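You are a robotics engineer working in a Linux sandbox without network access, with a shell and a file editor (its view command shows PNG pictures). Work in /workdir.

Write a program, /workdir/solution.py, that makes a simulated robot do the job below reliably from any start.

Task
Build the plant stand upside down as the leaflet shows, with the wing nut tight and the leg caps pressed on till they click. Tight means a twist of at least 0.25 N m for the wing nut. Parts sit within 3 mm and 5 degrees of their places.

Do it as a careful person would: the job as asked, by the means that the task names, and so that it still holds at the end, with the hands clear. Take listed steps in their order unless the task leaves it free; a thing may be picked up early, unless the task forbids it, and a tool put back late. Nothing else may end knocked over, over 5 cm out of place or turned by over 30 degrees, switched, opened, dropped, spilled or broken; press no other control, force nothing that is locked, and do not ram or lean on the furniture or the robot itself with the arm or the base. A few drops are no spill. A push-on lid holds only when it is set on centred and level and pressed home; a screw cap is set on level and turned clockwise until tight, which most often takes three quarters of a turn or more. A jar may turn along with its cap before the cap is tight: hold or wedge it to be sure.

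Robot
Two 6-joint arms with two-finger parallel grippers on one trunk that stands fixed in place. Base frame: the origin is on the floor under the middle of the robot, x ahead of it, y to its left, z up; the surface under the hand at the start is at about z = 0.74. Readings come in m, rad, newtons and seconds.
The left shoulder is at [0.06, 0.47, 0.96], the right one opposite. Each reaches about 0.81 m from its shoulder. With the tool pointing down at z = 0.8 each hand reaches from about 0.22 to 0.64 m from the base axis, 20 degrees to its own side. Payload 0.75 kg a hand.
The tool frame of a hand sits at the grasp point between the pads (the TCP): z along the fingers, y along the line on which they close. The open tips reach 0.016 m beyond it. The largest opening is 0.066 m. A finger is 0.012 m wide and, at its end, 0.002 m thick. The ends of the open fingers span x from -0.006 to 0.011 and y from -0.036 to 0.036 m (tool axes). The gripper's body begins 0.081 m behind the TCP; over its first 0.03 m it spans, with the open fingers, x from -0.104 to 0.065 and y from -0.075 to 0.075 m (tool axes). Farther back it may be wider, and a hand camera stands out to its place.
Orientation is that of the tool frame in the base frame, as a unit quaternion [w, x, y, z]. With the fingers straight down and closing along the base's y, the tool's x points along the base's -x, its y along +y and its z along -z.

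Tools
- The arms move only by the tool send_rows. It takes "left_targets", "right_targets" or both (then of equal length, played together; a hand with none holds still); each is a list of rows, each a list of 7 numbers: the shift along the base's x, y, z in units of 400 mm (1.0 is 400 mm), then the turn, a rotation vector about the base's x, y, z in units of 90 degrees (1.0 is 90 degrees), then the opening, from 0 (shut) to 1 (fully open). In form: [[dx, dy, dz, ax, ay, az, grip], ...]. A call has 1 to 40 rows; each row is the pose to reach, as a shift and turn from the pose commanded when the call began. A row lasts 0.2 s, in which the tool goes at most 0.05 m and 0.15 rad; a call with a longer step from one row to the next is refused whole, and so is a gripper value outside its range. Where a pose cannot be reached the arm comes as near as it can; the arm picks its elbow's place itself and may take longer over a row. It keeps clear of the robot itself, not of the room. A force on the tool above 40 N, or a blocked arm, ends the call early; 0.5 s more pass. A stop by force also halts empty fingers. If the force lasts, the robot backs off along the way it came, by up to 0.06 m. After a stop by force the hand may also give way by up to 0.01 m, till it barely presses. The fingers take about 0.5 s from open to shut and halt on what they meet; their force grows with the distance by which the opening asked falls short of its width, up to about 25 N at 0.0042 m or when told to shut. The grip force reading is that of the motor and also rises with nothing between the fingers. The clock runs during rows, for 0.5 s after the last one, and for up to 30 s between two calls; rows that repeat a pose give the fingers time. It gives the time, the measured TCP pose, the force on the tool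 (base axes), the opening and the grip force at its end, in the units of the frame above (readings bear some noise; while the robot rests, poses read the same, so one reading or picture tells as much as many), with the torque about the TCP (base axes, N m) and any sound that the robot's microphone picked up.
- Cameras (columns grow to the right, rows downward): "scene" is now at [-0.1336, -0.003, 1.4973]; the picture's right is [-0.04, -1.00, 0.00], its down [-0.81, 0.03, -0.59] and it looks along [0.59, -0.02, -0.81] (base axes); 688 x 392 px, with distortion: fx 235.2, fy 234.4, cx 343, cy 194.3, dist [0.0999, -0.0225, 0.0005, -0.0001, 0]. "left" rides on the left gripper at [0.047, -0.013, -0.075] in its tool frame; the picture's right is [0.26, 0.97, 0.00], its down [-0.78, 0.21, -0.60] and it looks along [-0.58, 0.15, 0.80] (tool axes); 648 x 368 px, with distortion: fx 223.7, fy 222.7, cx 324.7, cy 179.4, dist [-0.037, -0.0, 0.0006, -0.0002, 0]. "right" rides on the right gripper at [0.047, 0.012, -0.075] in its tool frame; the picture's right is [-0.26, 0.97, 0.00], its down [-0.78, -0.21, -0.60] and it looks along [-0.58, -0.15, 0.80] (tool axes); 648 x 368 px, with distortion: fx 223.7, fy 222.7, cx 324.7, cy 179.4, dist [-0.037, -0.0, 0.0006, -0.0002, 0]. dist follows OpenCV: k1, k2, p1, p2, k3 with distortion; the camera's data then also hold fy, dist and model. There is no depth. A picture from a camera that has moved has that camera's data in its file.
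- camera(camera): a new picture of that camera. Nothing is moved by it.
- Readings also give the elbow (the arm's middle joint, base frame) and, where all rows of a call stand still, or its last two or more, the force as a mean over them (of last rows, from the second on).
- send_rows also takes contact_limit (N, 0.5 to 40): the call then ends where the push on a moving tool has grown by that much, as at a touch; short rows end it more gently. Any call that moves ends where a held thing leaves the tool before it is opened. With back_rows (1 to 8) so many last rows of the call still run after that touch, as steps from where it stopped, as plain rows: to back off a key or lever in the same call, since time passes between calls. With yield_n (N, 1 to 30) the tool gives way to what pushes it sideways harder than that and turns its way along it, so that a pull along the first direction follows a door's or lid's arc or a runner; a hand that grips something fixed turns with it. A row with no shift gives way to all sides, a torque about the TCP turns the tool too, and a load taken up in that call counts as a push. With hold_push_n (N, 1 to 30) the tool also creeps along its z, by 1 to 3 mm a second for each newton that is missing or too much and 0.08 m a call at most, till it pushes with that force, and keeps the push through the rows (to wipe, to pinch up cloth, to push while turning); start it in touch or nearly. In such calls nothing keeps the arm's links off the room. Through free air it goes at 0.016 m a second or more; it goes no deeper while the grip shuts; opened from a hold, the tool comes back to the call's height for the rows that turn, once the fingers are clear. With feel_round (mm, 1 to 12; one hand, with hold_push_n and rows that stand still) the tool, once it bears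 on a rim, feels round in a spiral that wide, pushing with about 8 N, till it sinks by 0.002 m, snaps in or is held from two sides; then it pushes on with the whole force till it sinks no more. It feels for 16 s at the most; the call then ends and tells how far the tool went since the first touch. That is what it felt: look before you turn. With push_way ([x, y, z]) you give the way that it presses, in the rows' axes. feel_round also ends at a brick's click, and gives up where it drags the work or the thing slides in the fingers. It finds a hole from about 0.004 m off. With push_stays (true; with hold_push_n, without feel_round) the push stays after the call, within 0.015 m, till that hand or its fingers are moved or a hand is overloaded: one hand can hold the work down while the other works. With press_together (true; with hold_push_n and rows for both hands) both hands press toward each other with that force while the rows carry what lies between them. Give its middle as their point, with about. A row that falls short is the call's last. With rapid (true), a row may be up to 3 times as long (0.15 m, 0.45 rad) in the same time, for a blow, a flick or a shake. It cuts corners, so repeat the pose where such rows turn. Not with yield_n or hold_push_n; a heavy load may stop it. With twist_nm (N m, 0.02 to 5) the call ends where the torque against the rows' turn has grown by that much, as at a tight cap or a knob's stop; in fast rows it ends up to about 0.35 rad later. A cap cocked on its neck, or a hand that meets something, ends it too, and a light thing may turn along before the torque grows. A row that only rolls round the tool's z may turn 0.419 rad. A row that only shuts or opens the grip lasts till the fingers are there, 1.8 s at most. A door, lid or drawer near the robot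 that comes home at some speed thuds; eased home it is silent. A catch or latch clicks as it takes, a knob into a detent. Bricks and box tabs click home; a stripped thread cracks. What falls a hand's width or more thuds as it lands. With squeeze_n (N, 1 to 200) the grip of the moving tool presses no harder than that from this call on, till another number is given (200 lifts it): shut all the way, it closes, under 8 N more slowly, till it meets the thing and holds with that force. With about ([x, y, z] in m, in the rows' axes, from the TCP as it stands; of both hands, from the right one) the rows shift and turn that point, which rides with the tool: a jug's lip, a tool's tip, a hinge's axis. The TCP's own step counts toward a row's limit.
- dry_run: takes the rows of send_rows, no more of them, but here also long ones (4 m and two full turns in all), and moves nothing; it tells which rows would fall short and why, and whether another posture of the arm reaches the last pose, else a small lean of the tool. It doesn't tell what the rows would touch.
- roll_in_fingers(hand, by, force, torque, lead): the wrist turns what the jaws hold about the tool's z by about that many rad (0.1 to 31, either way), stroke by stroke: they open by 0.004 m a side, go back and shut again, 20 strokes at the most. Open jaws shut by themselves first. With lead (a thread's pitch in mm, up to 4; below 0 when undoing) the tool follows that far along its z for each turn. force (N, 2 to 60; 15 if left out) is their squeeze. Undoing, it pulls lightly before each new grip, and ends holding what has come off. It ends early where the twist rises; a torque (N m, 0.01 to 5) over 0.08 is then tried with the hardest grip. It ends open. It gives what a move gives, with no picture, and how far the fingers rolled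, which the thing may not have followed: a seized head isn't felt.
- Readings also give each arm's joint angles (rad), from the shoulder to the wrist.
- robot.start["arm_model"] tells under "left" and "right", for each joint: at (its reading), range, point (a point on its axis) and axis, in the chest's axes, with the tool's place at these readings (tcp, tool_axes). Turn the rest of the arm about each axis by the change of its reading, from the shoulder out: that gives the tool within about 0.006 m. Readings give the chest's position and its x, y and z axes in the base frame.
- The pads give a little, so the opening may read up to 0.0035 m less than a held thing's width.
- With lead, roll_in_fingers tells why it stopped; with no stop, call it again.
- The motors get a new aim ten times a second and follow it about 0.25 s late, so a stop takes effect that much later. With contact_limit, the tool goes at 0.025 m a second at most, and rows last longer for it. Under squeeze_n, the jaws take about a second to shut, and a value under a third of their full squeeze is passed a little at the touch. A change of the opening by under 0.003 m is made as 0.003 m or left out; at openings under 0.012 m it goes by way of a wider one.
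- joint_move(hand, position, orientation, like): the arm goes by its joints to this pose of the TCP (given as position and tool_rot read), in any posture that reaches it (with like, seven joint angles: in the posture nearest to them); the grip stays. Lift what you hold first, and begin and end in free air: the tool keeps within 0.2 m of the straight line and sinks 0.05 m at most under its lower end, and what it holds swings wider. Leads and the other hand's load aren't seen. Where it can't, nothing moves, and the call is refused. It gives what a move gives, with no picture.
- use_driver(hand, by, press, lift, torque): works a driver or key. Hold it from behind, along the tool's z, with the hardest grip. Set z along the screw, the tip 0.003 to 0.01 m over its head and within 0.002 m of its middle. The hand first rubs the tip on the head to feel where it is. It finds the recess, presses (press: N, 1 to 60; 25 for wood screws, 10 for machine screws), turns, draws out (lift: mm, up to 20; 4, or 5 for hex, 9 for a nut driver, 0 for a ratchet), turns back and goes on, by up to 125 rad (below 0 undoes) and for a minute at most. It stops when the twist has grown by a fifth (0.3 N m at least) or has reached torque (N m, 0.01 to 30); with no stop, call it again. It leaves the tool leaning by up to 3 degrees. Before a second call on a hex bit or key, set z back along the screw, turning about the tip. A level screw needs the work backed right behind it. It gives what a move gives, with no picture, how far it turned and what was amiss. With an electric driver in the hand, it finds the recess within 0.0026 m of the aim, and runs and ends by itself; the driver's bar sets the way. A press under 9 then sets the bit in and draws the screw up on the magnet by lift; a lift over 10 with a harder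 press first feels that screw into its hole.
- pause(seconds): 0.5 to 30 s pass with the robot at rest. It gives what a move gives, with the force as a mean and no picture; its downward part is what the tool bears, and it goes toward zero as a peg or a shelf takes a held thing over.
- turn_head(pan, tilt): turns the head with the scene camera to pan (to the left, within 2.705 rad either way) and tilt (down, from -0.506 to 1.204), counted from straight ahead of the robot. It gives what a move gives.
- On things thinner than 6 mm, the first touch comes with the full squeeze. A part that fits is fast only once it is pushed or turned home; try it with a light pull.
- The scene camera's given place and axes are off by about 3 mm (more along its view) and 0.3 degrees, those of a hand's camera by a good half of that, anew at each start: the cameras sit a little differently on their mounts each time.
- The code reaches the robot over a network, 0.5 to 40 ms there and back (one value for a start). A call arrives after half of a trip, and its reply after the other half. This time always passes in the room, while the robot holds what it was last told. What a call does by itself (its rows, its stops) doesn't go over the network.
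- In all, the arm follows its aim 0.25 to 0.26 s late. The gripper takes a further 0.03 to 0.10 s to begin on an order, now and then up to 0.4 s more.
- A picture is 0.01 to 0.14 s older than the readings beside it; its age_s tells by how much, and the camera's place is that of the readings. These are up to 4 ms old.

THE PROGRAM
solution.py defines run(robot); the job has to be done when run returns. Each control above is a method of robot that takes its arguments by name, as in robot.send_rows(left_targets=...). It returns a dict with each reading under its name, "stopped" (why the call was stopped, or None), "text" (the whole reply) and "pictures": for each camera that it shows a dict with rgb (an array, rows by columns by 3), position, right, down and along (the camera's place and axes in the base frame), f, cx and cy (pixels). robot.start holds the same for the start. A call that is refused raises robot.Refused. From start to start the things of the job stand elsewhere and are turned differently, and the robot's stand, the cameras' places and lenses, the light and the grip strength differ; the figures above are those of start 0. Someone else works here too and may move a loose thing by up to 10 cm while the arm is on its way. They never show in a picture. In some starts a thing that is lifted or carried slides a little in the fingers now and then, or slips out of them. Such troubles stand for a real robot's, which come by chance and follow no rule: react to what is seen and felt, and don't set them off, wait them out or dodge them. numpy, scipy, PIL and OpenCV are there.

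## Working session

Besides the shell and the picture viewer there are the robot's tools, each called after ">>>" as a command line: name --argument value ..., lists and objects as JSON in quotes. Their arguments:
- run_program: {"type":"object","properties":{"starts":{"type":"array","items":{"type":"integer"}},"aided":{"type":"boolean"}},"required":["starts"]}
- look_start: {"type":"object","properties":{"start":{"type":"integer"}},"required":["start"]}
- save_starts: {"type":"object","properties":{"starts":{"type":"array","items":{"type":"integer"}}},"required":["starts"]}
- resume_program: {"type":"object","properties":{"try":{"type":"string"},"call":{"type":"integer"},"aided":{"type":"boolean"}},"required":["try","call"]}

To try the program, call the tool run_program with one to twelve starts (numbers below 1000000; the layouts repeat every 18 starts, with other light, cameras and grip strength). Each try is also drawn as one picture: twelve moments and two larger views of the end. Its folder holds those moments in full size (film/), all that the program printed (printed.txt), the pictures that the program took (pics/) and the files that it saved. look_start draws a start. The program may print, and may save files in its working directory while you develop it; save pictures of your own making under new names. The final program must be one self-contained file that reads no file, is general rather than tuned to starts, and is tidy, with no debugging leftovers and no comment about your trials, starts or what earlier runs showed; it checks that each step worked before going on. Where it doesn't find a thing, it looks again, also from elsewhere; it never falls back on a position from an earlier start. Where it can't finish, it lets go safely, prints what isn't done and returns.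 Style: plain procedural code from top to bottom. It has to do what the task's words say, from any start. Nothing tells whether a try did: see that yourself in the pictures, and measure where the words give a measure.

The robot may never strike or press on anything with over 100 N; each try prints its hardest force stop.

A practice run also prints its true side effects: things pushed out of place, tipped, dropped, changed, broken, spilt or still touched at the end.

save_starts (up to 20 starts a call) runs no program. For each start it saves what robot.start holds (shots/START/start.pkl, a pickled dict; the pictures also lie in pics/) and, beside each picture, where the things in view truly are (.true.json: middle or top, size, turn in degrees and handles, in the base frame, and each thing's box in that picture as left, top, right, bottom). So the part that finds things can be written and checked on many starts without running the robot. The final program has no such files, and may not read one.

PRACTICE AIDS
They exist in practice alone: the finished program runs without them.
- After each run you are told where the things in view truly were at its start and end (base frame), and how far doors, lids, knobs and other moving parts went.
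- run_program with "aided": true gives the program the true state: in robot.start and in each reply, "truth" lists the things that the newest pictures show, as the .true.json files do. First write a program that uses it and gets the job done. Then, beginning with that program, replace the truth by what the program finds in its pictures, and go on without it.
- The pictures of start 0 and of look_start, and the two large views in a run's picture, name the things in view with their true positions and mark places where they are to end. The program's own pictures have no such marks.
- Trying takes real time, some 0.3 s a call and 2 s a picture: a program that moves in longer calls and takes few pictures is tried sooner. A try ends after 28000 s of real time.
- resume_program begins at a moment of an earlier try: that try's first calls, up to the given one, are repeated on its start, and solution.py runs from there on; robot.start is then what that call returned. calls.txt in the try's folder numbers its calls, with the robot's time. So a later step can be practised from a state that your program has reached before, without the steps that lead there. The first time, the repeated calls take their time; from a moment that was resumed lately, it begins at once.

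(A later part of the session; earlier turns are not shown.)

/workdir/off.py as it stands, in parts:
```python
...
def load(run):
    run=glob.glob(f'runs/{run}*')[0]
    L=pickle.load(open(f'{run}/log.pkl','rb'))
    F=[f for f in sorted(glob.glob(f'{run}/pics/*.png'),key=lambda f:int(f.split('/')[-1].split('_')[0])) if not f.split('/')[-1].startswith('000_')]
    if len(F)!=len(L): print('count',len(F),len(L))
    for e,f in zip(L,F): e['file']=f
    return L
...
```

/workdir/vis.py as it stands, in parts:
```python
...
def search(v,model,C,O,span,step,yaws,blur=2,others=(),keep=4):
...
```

```bash
cd /workdir && for d in runs/028_* runs/030_*; do python - "$d" <<'E'
import sys,re,pickle
d=sys.argv[1]
N=open(d+'/notes.txt').read()
m=re.search(r'== place_top call (\d+)',N)
L=pickle.load(open(d+'/log.pkl','rb'))
n=len([e for e in L if e['arm'] is not None and e['call']<(int(m.group(1)) if m else 10000)])
print(d,m and m.group(1),'hand looks after calibration',n-10)
E
done; cat src/p4_motion.py
```

```text
runs/028_start100 67 hand looks after calibration 8
runs/028_start101 141 hand looks after calibration 31
runs/028_start102 49 hand looks after calibration 4
runs/028_start103 56 hand looks after calibration 6
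runs/028_start106 41 hand looks after calibration 2
runs/028_start109 49 hand looks after calibration 4
runs/028_start110 59 hand looks after calibration 8
runs/028_start111 51 hand looks after calibration 5
runs/028_start113 62 hand looks after calibration 9
runs/028_start115 42 hand looks after calibration 3
runs/028_start125 49 hand looks after calibration 4
runs/028_start128 53 hand looks after calibration 5
runs/030_start138 60 hand looks after calibration 8
runs/030_start144 62 hand looks after calibration 8
runs/030_start146 62 hand looks after calibration 7
runs/030_start148 48 hand looks after calibration 4
runs/030_start150 None hand looks after calibration 128
runs/030_start152 49 hand looks after calibration 5
runs/030_start153 52 hand looks after calibration 5
runs/030_start155 64 hand looks after calibration 8
runs/030_start158 51 hand looks after calibration 5
runs/030_start159 51 hand looks after calibration 4
runs/030_start161 None hand looks after calibration 128
runs/030_start164 58 hand looks after calibration 7
# ---------------------------------------------------------------- moving an arm
# "offsets" turn the joint readings into true angles. Gravity and friction leave each joint
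# short of its aim, so the aim leads by as much; "bias" is what experience adds to that for
# either way of turning. "burden" is a mass at a place in the tool frame, below zero for a push.

LINK_MASSES = (0.53, 0.54, 0.21)
FRICTION = np.array([2.6, 11.3, 6.0, 1.9, 3.4, 3.0]) * 1e-3
LOAD_FRICTION = np.array([0.0, 1.8, 0.4, 0.6, 0.3, 0.0]) * 1e-3
SOFTNESS = np.array([23.0, 5.3, 3.1, 17.7, 8.1, 84.0]) * 1e-3
SHOULDER_STRENGTH = 8.3
NO_BURDEN = (0.0, np.zeros(3))


class Setback(Exception):
    """A step did not work and has to be taken up afresh."""


def take_readings(job, reply):
    """The joint angles are coarse, so they are touched up to agree with the tool's position."""
    for hand in HANDS:
        joints = np.delete(reply[hand + "_joint angles"], 2) * JOINT_SIGNS[hand]
        places = forward(hand, varied(joints))[:, :3, 3]
        slopes = (places[1:] - places[0]) / 1e-4
        touch_up = slopes @ np.linalg.solve(slopes.T @ slopes + 0.05 * np.eye(3), reply[hand + "_position"] - places[0])
        job[hand].update(joints=joints + np.clip(touch_up, -0.0015, 0.0015), opening=reply[hand + "_opening"],
                         twist=abs(reply[hand + "_wrist_torque"][2]))
        job[hand].update(force=np.array(reply.get(hand + "_mean force", reply[hand + "_ft_force"])), torque=np.array(reply[hand + "_wrist_torque"]), raw=joints)  #D
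    job["heard"] += "".join(line for line in reply["text"].splitlines() if line.startswith("heard"))
    job["calls"] = job.get("calls", -1) + 1  #D
    for line in reply["text"].split("\n"):  #D
        if not line.startswith(("time", "left_", "right_", "left joints", "right joints", "chest", "head", "stops so far")): note("TEXT", line)  #D


def true_joints(arm):
    return arm["joints"] + arm["offsets"]


def tool_pose(arm):
    return forward(arm["hand"], true_joints(arm))


def gravity_torque(hand, joints, burden):
    joints = varied(joints)
    poses = forward(hand, joints)
    moment = (LINK_MASSES[0] * UPPER_ARM * np.cos(joints[..., 1] + ELBOW_BEND) + LINK_MASSES[1] * wrist_of(poses)[..., 2]
              + LINK_MASSES[2] * poses[..., 2, 3] + burden[0] * place_of(poses, burden[1])[..., 2])
    return 9.81 * (moment[..., :1] - moment[..., 1:]) / 1e-4


def overloaded(hand, joints, burden):
    """Whether the shoulder is too weak to rise in this posture; it can still hold and sink."""
    return gravity_torque(hand, joints, burden)[..., 1] > SHOULDER_STRENGTH


def aim_for(arm, joints, sides):
    """The aim that brings the joints to these true angles from the given sides, or rests them there."""
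    torque = gravity_torque(arm["hand"], joints, arm["burden"])
    down, up = arm["bias"]
    aim = (joints - arm["offsets"] - SOFTNESS * torque + (up + down) / 2
           + sides * (FRICTION + LOAD_FRICTION * np.abs(torque) + (up - down) / 2))
    return np.clip(aim, JOINT_LOW - 0.02, JOINT_HIGH + 0.025)


def take_charge(job, arm):
    """Command the arm to stay where it is, so that its aim is known."""
    aim, hand = aim_for(arm, true_joints(arm), 0), arm["hand"]
    pose = forward(hand, aim)
    try:
        take_readings(job, job["robot"].joint_move(
            hand=hand, position=pose[:3, 3].tolist(), like=np.insert(aim * JOINT_SIGNS[hand], 2, 0).tolist(),
            orientation=np.roll(Rotation.from_matrix(pose[:3, :3]).as_quat(), 1).tolist()))
        arm["aim"] = aim
    except job["robot"].Refused as refusal:
        note("REFUSED", refusal)  #D
        arm["aim"] = arm["joints"]


def send_aims(job, arm, aims, pace=0.025):
    """Run the arm through these joint aims, at most pace metres a row."""
    hand, track = arm["hand"], [arm["aim"]]
    for aim in aims:
        step = difference(*forward(hand, np.array([track[-1], aim])))
        count = int(1 + max(np.linalg.norm(step[:3]) / pace, np.linalg.norm(step[3:]) / 0.12, np.abs(aim - track[-1]).max() / 0.14))
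        track += list(np.linspace(track[-1], aim, count + 1)[1:])
    for first in range(1, len(track), 40):
        part = np.array(track[first:first + 40])
        origin, poses = forward(hand, arm["aim"]), forward(hand, part)
        rows = np.c_[(poses[:, :3, 3] - origin[:3, 3]) / 0.4, rotation_vector(poses[:, :3, :3] @ origin[:3, :3].T) / (np.pi / 2),
                     np.full(len(part), arm["grip"])]
        reply = job["robot"].send_rows(**{hand + "_targets": rows.tolist()})
        take_readings(job, reply)
        arm["aim"] = part[-1]
        if reply["stopped"]:
            if arm["opening"] < 0.004:
                arm["burden"] = NO_BURDEN
            else:
                arm["bumps"].append(tool_pose(arm))
            take_charge(job, arm)
            raise Setback("the %s arm was stopped: %s" % (hand, reply["stopped"]))


def follow(job, arm, track, pace=0.025, free=True):
    """Move through these true joint angles and rest there. A joint that starts or turns back
    first takes up its slack. A move through free air improves the bias."""
    last, sides, aims = true_joints(arm), np.zeros(6), []
    for joints in track:
        ways = np.where(np.abs(joints - last) > 4e-4, np.sign(joints - last), sides)
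        if not aims or np.any(ways[1:3] != sides[1:3]):
            aims.append(aim_for(arm, last, ways))
        aims.append(aim_for(arm, joints, ways))
        last, sides = joints, ways
    send_aims(job, arm, aims + aims[-1:] * 2 + [aim_for(arm, last, 0)], pace)
    short = last - true_joints(arm)
    if free and np.abs(short).max() > 0.05:
        note("short", short)  #D
        arm["bumps"].append(forward(arm["hand"], last))
        take_charge(job, arm)
        raise Setback("the %s arm fell short of its goal" % arm["hand"])
    if free:
        arm["bias"] = np.clip(arm["bias"] + 0.5 * np.clip(short, -0.008, 0.008) * [sides < 0, sides > 0], -0.015, 0.015)
    LAGS.append((arm["hand"], arm["burden"][0], free, len(track), sides, short))  #D


def glide(job, arm, goal, pace=0.02, free=True):
    """Move the tool in a straight line."""
    start = tool_pose(arm)
    step = difference(start, goal)
    count = int(1 + max(np.linalg.norm(step[:3]) / 0.012, np.linalg.norm(step[3:]) / 0.1))
    track = backward(arm["hand"], np.array([nudged(start, step * share) for share in np.linspace(0, 1, count + 1)[1:]]))
    if np.abs(np.diff(np.vstack([true_joints(arm), track]), axis=0)).max() > 1:
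        raise Setback("the %s wrist would have to turn over" % arm["hand"])
    follow(job, arm, np.clip(track, JOINT_LOW + arm["offsets"], JOINT_HIGH + arm["offsets"]), pace, free)


def steer(job, arm, goal, focus, height_spread=0.0006, tilt_spread=0.008, free=True):
    """One small move that brings the focus (tool frame) to its goal with as few joints as will do."""
    hand, joints = arm["hand"], true_joints(arm)
    poses = forward(hand, varied(joints))
    errors = np.c_[place_of(goal, focus) - place_of(poses, focus), rotation_vector(goal[:3, :3] @ np.swapaxes(poses[:, :3, :3], 1, 2))]
    errors /= (0.0002, 0.0002, height_spread, tilt_spread, tilt_spread, 0.003)
    slopes = (errors[0] - errors[1:]).T / 1e-4
    spreads = np.array([0.02, 0.012, 0.03, 0.02, 0.04, 0.08])
    while True:
        step = np.linalg.solve(slopes.T @ slopes + trust(*spreads), slopes.T @ errors[0])
        worth = np.abs(step) / 0.0008
        worth[(arm["joints"] + step < JOINT_LOW - 0.01) & (step < 0)] = 0
        if step[1] < 0 and overloaded(hand, joints, arm["burden"]):
            worth[1] = 0
        worth[spreads < 1e-6] = 1
        if worth.min() >= 1:
            break
        spreads[worth.argmin()] = 1e-7
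    follow(job, arm, [joints + step], 0.02, free)


def settle(job, arm, goal, focus=TIP, within=0.001, free=True):
    """Close in on a pose by the joint readings."""
    for _ in range(4):
        pose = tool_pose(arm)
        error, turn = place_of(goal, focus) - place_of(pose, focus), rotation_vector(goal[:3, :3] @ pose[:3, :3].T)
        if np.linalg.norm(error * (1, 1, 0.4)) < within and np.linalg.norm(turn * (1, 1, 5)) < 30 * within:
            break
        steer(job, arm, goal, focus, free=free)


def set_opening(job, arm, opening):
    grip = min(1.0, opening / FULL_OPENING)
    if grip != arm["grip"]:
        arm["grip"] = grip
        send_aims(job, arm, [arm["aim"]] * 4)
```

```bash
cd /workdir && cat src/p2_models.py | sed -n 1,140p; cat ed.py build.py
```

```text
# ---------------------------------------------------------------- shapes of the parts
# A model has edge points, convex solids that hide edges, and boxes to keep clear of.
# An edge point is a row of: place (3), direction (3), radius, outward way of a bevel (3).

TOP_HALF, TOP_THICK, POST_AT, POST_HEIGHT = 0.118, 0.02, 0.097, 0.12
PIN_HEIGHT, STUD_HEIGHT, PLATE_THICK = 0.012, 0.028, 0.002
HUB_HEIGHT, CAP_HEIGHT = 0.0157, 0.0207


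def straight_edge(start, end, spacing, outward=(0, 0, 0), bevel=0.0):
    start, end, outward = np.array(start, float), np.array(end, float), np.array(outward, float)
    length = np.linalg.norm(end - start)
    count = max(1, round(length / spacing))
    places = start + (np.arange(count)[:, None] + 0.5) / count * (end - start) - bevel * outward
    rest = np.r_[(end - start) / length, bevel, outward / max(1, np.linalg.norm(outward))]
    return np.c_[places, np.tile(rest, (count, 1))]


def round_edge(x, y, z, radius, count):
    angle = (np.arange(count) + 0.5) * 2 * np.pi / count
    return np.c_[x + radius * np.cos(angle), y + radius * np.sin(angle), np.full(count, z),
                 -np.sin(angle), np.cos(angle), np.zeros((count, 5))]


def rod_outline(x, y, low, high, radius, spacing, high_radius=None):
    side = straight_edge((x, y, low), (x, y, high), spacing)
    side[:, 6] = np.interp(side[:, 2], (low, high), (radius, high_radius or radius))
    return np.vstack([side, side * [1, 1, 1, 1, 1, 1, -1, 1, 1, 1]])


def block_edges(half, low, high, spacing, bevel, low_spacing):
    edges = []
    for turn in about(2, np.arange(4) * np.pi / 2):
        inner = half - bevel
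        edges += [straight_edge(turn @ (half, -inner, high), turn @ (half, inner, high), spacing, turn @ (1, 0, 1), bevel),
                  straight_edge(turn @ (half, -inner, low), turn @ (half, inner, low), low_spacing, turn @ (1, 0, -1), bevel),
                  straight_edge(turn @ (half, half, low + bevel), turn @ (half, half, high - bevel), spacing, turn @ (1, 1, 0), bevel)]
    return edges


def prism(outline, low, high):
    """Planes (normal, distance) of an upright prism over a convex, anticlockwise outline."""
    outline = np.array(outline, float)
    side = np.roll(outline, -1, 0) - outline
    normal = side[:, ::-1] * [1, -1] / np.linalg.norm(side, axis=1)[:, None]
    return np.vstack([np.c_[normal, np.zeros(len(side)), (normal * outline).sum(1)], [0, 0, 1, high], [0, 0, -1, -low]])


def box_solid(box):
    x0, x1, y0, y1, low, high = box
    return prism([(x0, y0), (x1, y0), (x1, y1), (x0, y1)], low, high)


def round_solid(radius, low, high):
    return prism(round_edge(0, 0, 0, radius, 20)[:, :2], low, high)


def centred_box(half_x, half_y, low, high):
    return -half_x, half_x, -half_y, half_y, low, high


def box_points(box, spacing):
    """Points on the faces of a box."""
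    axes = [np.linspace(a, b, 1 + int(np.ceil((b - a) / step))) for a, b, step in zip(box[::2], box[1::2], spacing * np.ones(3))]
    grid = np.stack(np.meshgrid(*axes), -1).reshape(-1, 3)
    return grid[((grid == box[::2]) | (grid == box[1::2])).any(1)]


def make_model(edges, solids, boxes, period=0.0, middle=(0, 0, 0)):
    """The period is the turn about z after which the part looks the same."""
    points = np.vstack([box_points(box, 0.02) for box in boxes]) if boxes else None
    return dict(edges=np.vstack(edges), solids=solids, boxes=boxes, points=points, period=period, middle=np.array(middle, float))


def top_model():
    """Origin in the middle of the upper face."""
    slab = centred_box(TOP_HALF, TOP_HALF, -TOP_THICK, 0)
    edges = block_edges(TOP_HALF, -TOP_THICK, 0, 0.005, 0.002, 0.01)
    edges += [rod_outline(0, 0, 0.002, 0.026, 0.0049, 0.003), round_edge(0, 0, 0.0003, 0.011, 20),
              round_edge(0, 0, STUD_HEIGHT, 0.004, 10)]
    boxes = [slab, centred_box(0.005, 0.005, 0, STUD_HEIGHT)]
    for turn in about(2, np.arange(4) * np.pi / 2):
        for side in (-0.021, 0.021):
            x, y, _ = turn @ (POST_AT, side, 0)
            edges += [rod_outline(x, y, 0.001, 0.009, 0.0024, 0.002), round_edge(x, y, 0, 0.0024, 4)]
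            boxes.append((x - 0.003, x + 0.003, y - 0.003, y + 0.003, 0, PIN_HEIGHT))
    return make_model(edges, [box_solid(slab), round_solid(0.0049, 0, STUD_HEIGHT)], boxes, np.pi / 2)


def leg_model():
    """Origin under the middle of the post, rails along x and y."""
    half, end, rail, plate, cut, spacing, fine = 0.008, 0.088, 0.015, 0.082, 0.066, 0.0037, 0.0001
    edges = []
    for k, turn in enumerate(about(2, np.arange(4) * np.pi / 2)):
        edges += [straight_edge(turn @ (half, -0.007, POST_HEIGHT), turn @ (half, 0.007, POST_HEIGHT), 0.0028, turn @ (1, 0, 1), 0.001),
                  straight_edge(turn @ (half, half, 0.001 if k == 2 else 0.02), turn @ (half, half, 0.118), spacing, turn @ (1, 1, 0), 0.001)]
    wing = np.vstack([straight_edge((-half, -half, 0), (end, -half, 0), spacing, (0, -1, -1), fine),
                      straight_edge((0.011, -half, rail), (end, -half, rail), spacing, (0, -1, 1), fine),
                      straight_edge((0.012, half, rail), (end, half, rail), spacing, (0, 1, 1), fine),
                      straight_edge((end, -half, rail), (end, half, rail), spacing, (1, 0, 1), fine),
                      straight_edge((end, -half, 0), (end, half, 0), spacing, (1, 0, -1), fine),
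                      straight_edge((end, -half, 0), (end, -half, rail), spacing, (1, -1, 0), fine),
                      straight_edge((end, half, 0), (end, half, rail), spacing, (1, 1, 0), fine),
                      straight_edge((plate, 0.011, PLATE_THICK), (plate, cut, PLATE_THICK), spacing),
                      round_edge(0.076, 0, rail, 0.0028, 8)])
    edges += [wing, wing[:, [1, 0, 2, 4, 3, 5, 6, 8, 7, 9]],
              straight_edge((plate, cut, PLATE_THICK), (cut, plate, PLATE_THICK), spacing)]
    bars = [centred_box(half, half, 0, POST_HEIGHT), (-half, end, -half, half, 0, rail), (-half, half, -half, end, 0, rail)]
    sheet = prism([(0, 0), (plate, 0), (plate, cut), (cut, plate), (0, plate)], 0, PLATE_THICK)
    boxes = bars + [(0, plate, 0, cut, 0, PLATE_THICK), (0, cut, cut, plate, 0, PLATE_THICK)]
    return make_model(edges, [box_solid(bar) for bar in bars] + [sheet], boxes, 2 * np.pi, (0.036, 0.036, 0.005))


def disc_model():
    rim, thick, hub = 0.048, 0.003, 0.0145
    edges = [round_edge(0, 0, thick, rim, 72), round_edge(0, 0, 0, rim, 36), round_edge(0, 0, HUB_HEIGHT, hub, 28),
             round_edge(0, 0, thick, hub, 20), rod_outline(0, 0, thick, HUB_HEIGHT, hub, 0.003),
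             round_edge(0, 0, HUB_HEIGHT, 0.0055, 16)]
    boxes = [centred_box(0.046, 0.026, 0, thick), centred_box(0.026, 0.046, 0, thick), centred_box(0.013, 0.013, 0, HUB_HEIGHT)]
    return make_model(edges, [round_solid(rim, 0, thick), round_solid(hub, 0, HUB_HEIGHT)], boxes)


def nut_model():
    """Wings along x."""
    foot, head, height, half = 0.0104, 0.0086, 0.012, 0.002
    edges = [round_edge(0, 0, height, head, 24), round_edge(0, 0, height, 0.005, 16), round_edge(0, 0, 0, foot, 20),
             rod_outline(0, 0, 0, height, foot, 0.002, head)]
    solids = [round_solid(head, 0, height), round_solid(foot - 0.0007, 0, 0.004)]
    wing = [(0.0112, 0.001), (0.0213, 0.0112), (0.0255, 0.0165), (0.0238, 0.023), (0.0205, 0.0246), (0.0143, 0.0235), (0.008, 0.012)]
    for side in (1, -1):
        for (x0, z0), (x1, z1) in zip(wing, wing[1:]):
            edges += [straight_edge((side * x0, y, z0), (side * x1, y, z1), 0.0022) for y in (-half, half)]
        solids.append(prism(wing, -half, half)[:, [0, 2, 1, 3]] * [side, 1, 1, 1])
    boxes = [centred_box(0.01, 0.01, 0, height), centred_box(0.0255, half, 0.008, 0.0246)]
    return make_model(edges, solids, boxes, np.pi, (0, 0, 0.01))


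def cap_model():
    box = centred_box(0.0115, 0.0115, 0, CAP_HEIGHT)
    mouth = [straight_edge(turn @ (0.0085, -0.0085, 0), turn @ (0.0085, 0.0085, 0), 0.002) for turn in about(2, np.arange(4) * np.pi / 2)]
def sub(p,old,new,cnt=1):
    s=open(p).read(); assert old in s,(p,old[:60]); open(p,'w').write(s.replace(old,new,cnt))
def between(p,a,b,new):
    s=open(p).read(); i=s.index(a); j=s.index(b,i) if b else len(s); open(p,'w').write(s[:i]+new+s[j:])
P1,P2,P3,P4,P5,P6,P7,P8,P9=['src/'+n+'.py' for n in('p1_geometry','p2_models','p3_vision','p4_motion','p5_ways','p6_look','p7_survey','p8_handle','p9_build')]
import sys,glob
main=sys.argv[1] if len(sys.argv)>1 else None
parts=sorted(glob.glob('/workdir/src/p*.py'))
txt=''.join(open(p).read() for p in parts)
if main=='final':
    txt=''.join(l for l in txt.splitlines(True) if not l.rstrip().endswith('#D'))
else:
    txt+=open('/workdir/src/dbg.py').read()
    open('/workdir/lib.py','w').write(txt)
    for m in sys.argv[1:]: txt+=open(f'/workdir/src/{m}.py').read()
open('/workdir/solution.py','w').write(txt)
compile(txt,'solution.py','exec')
```

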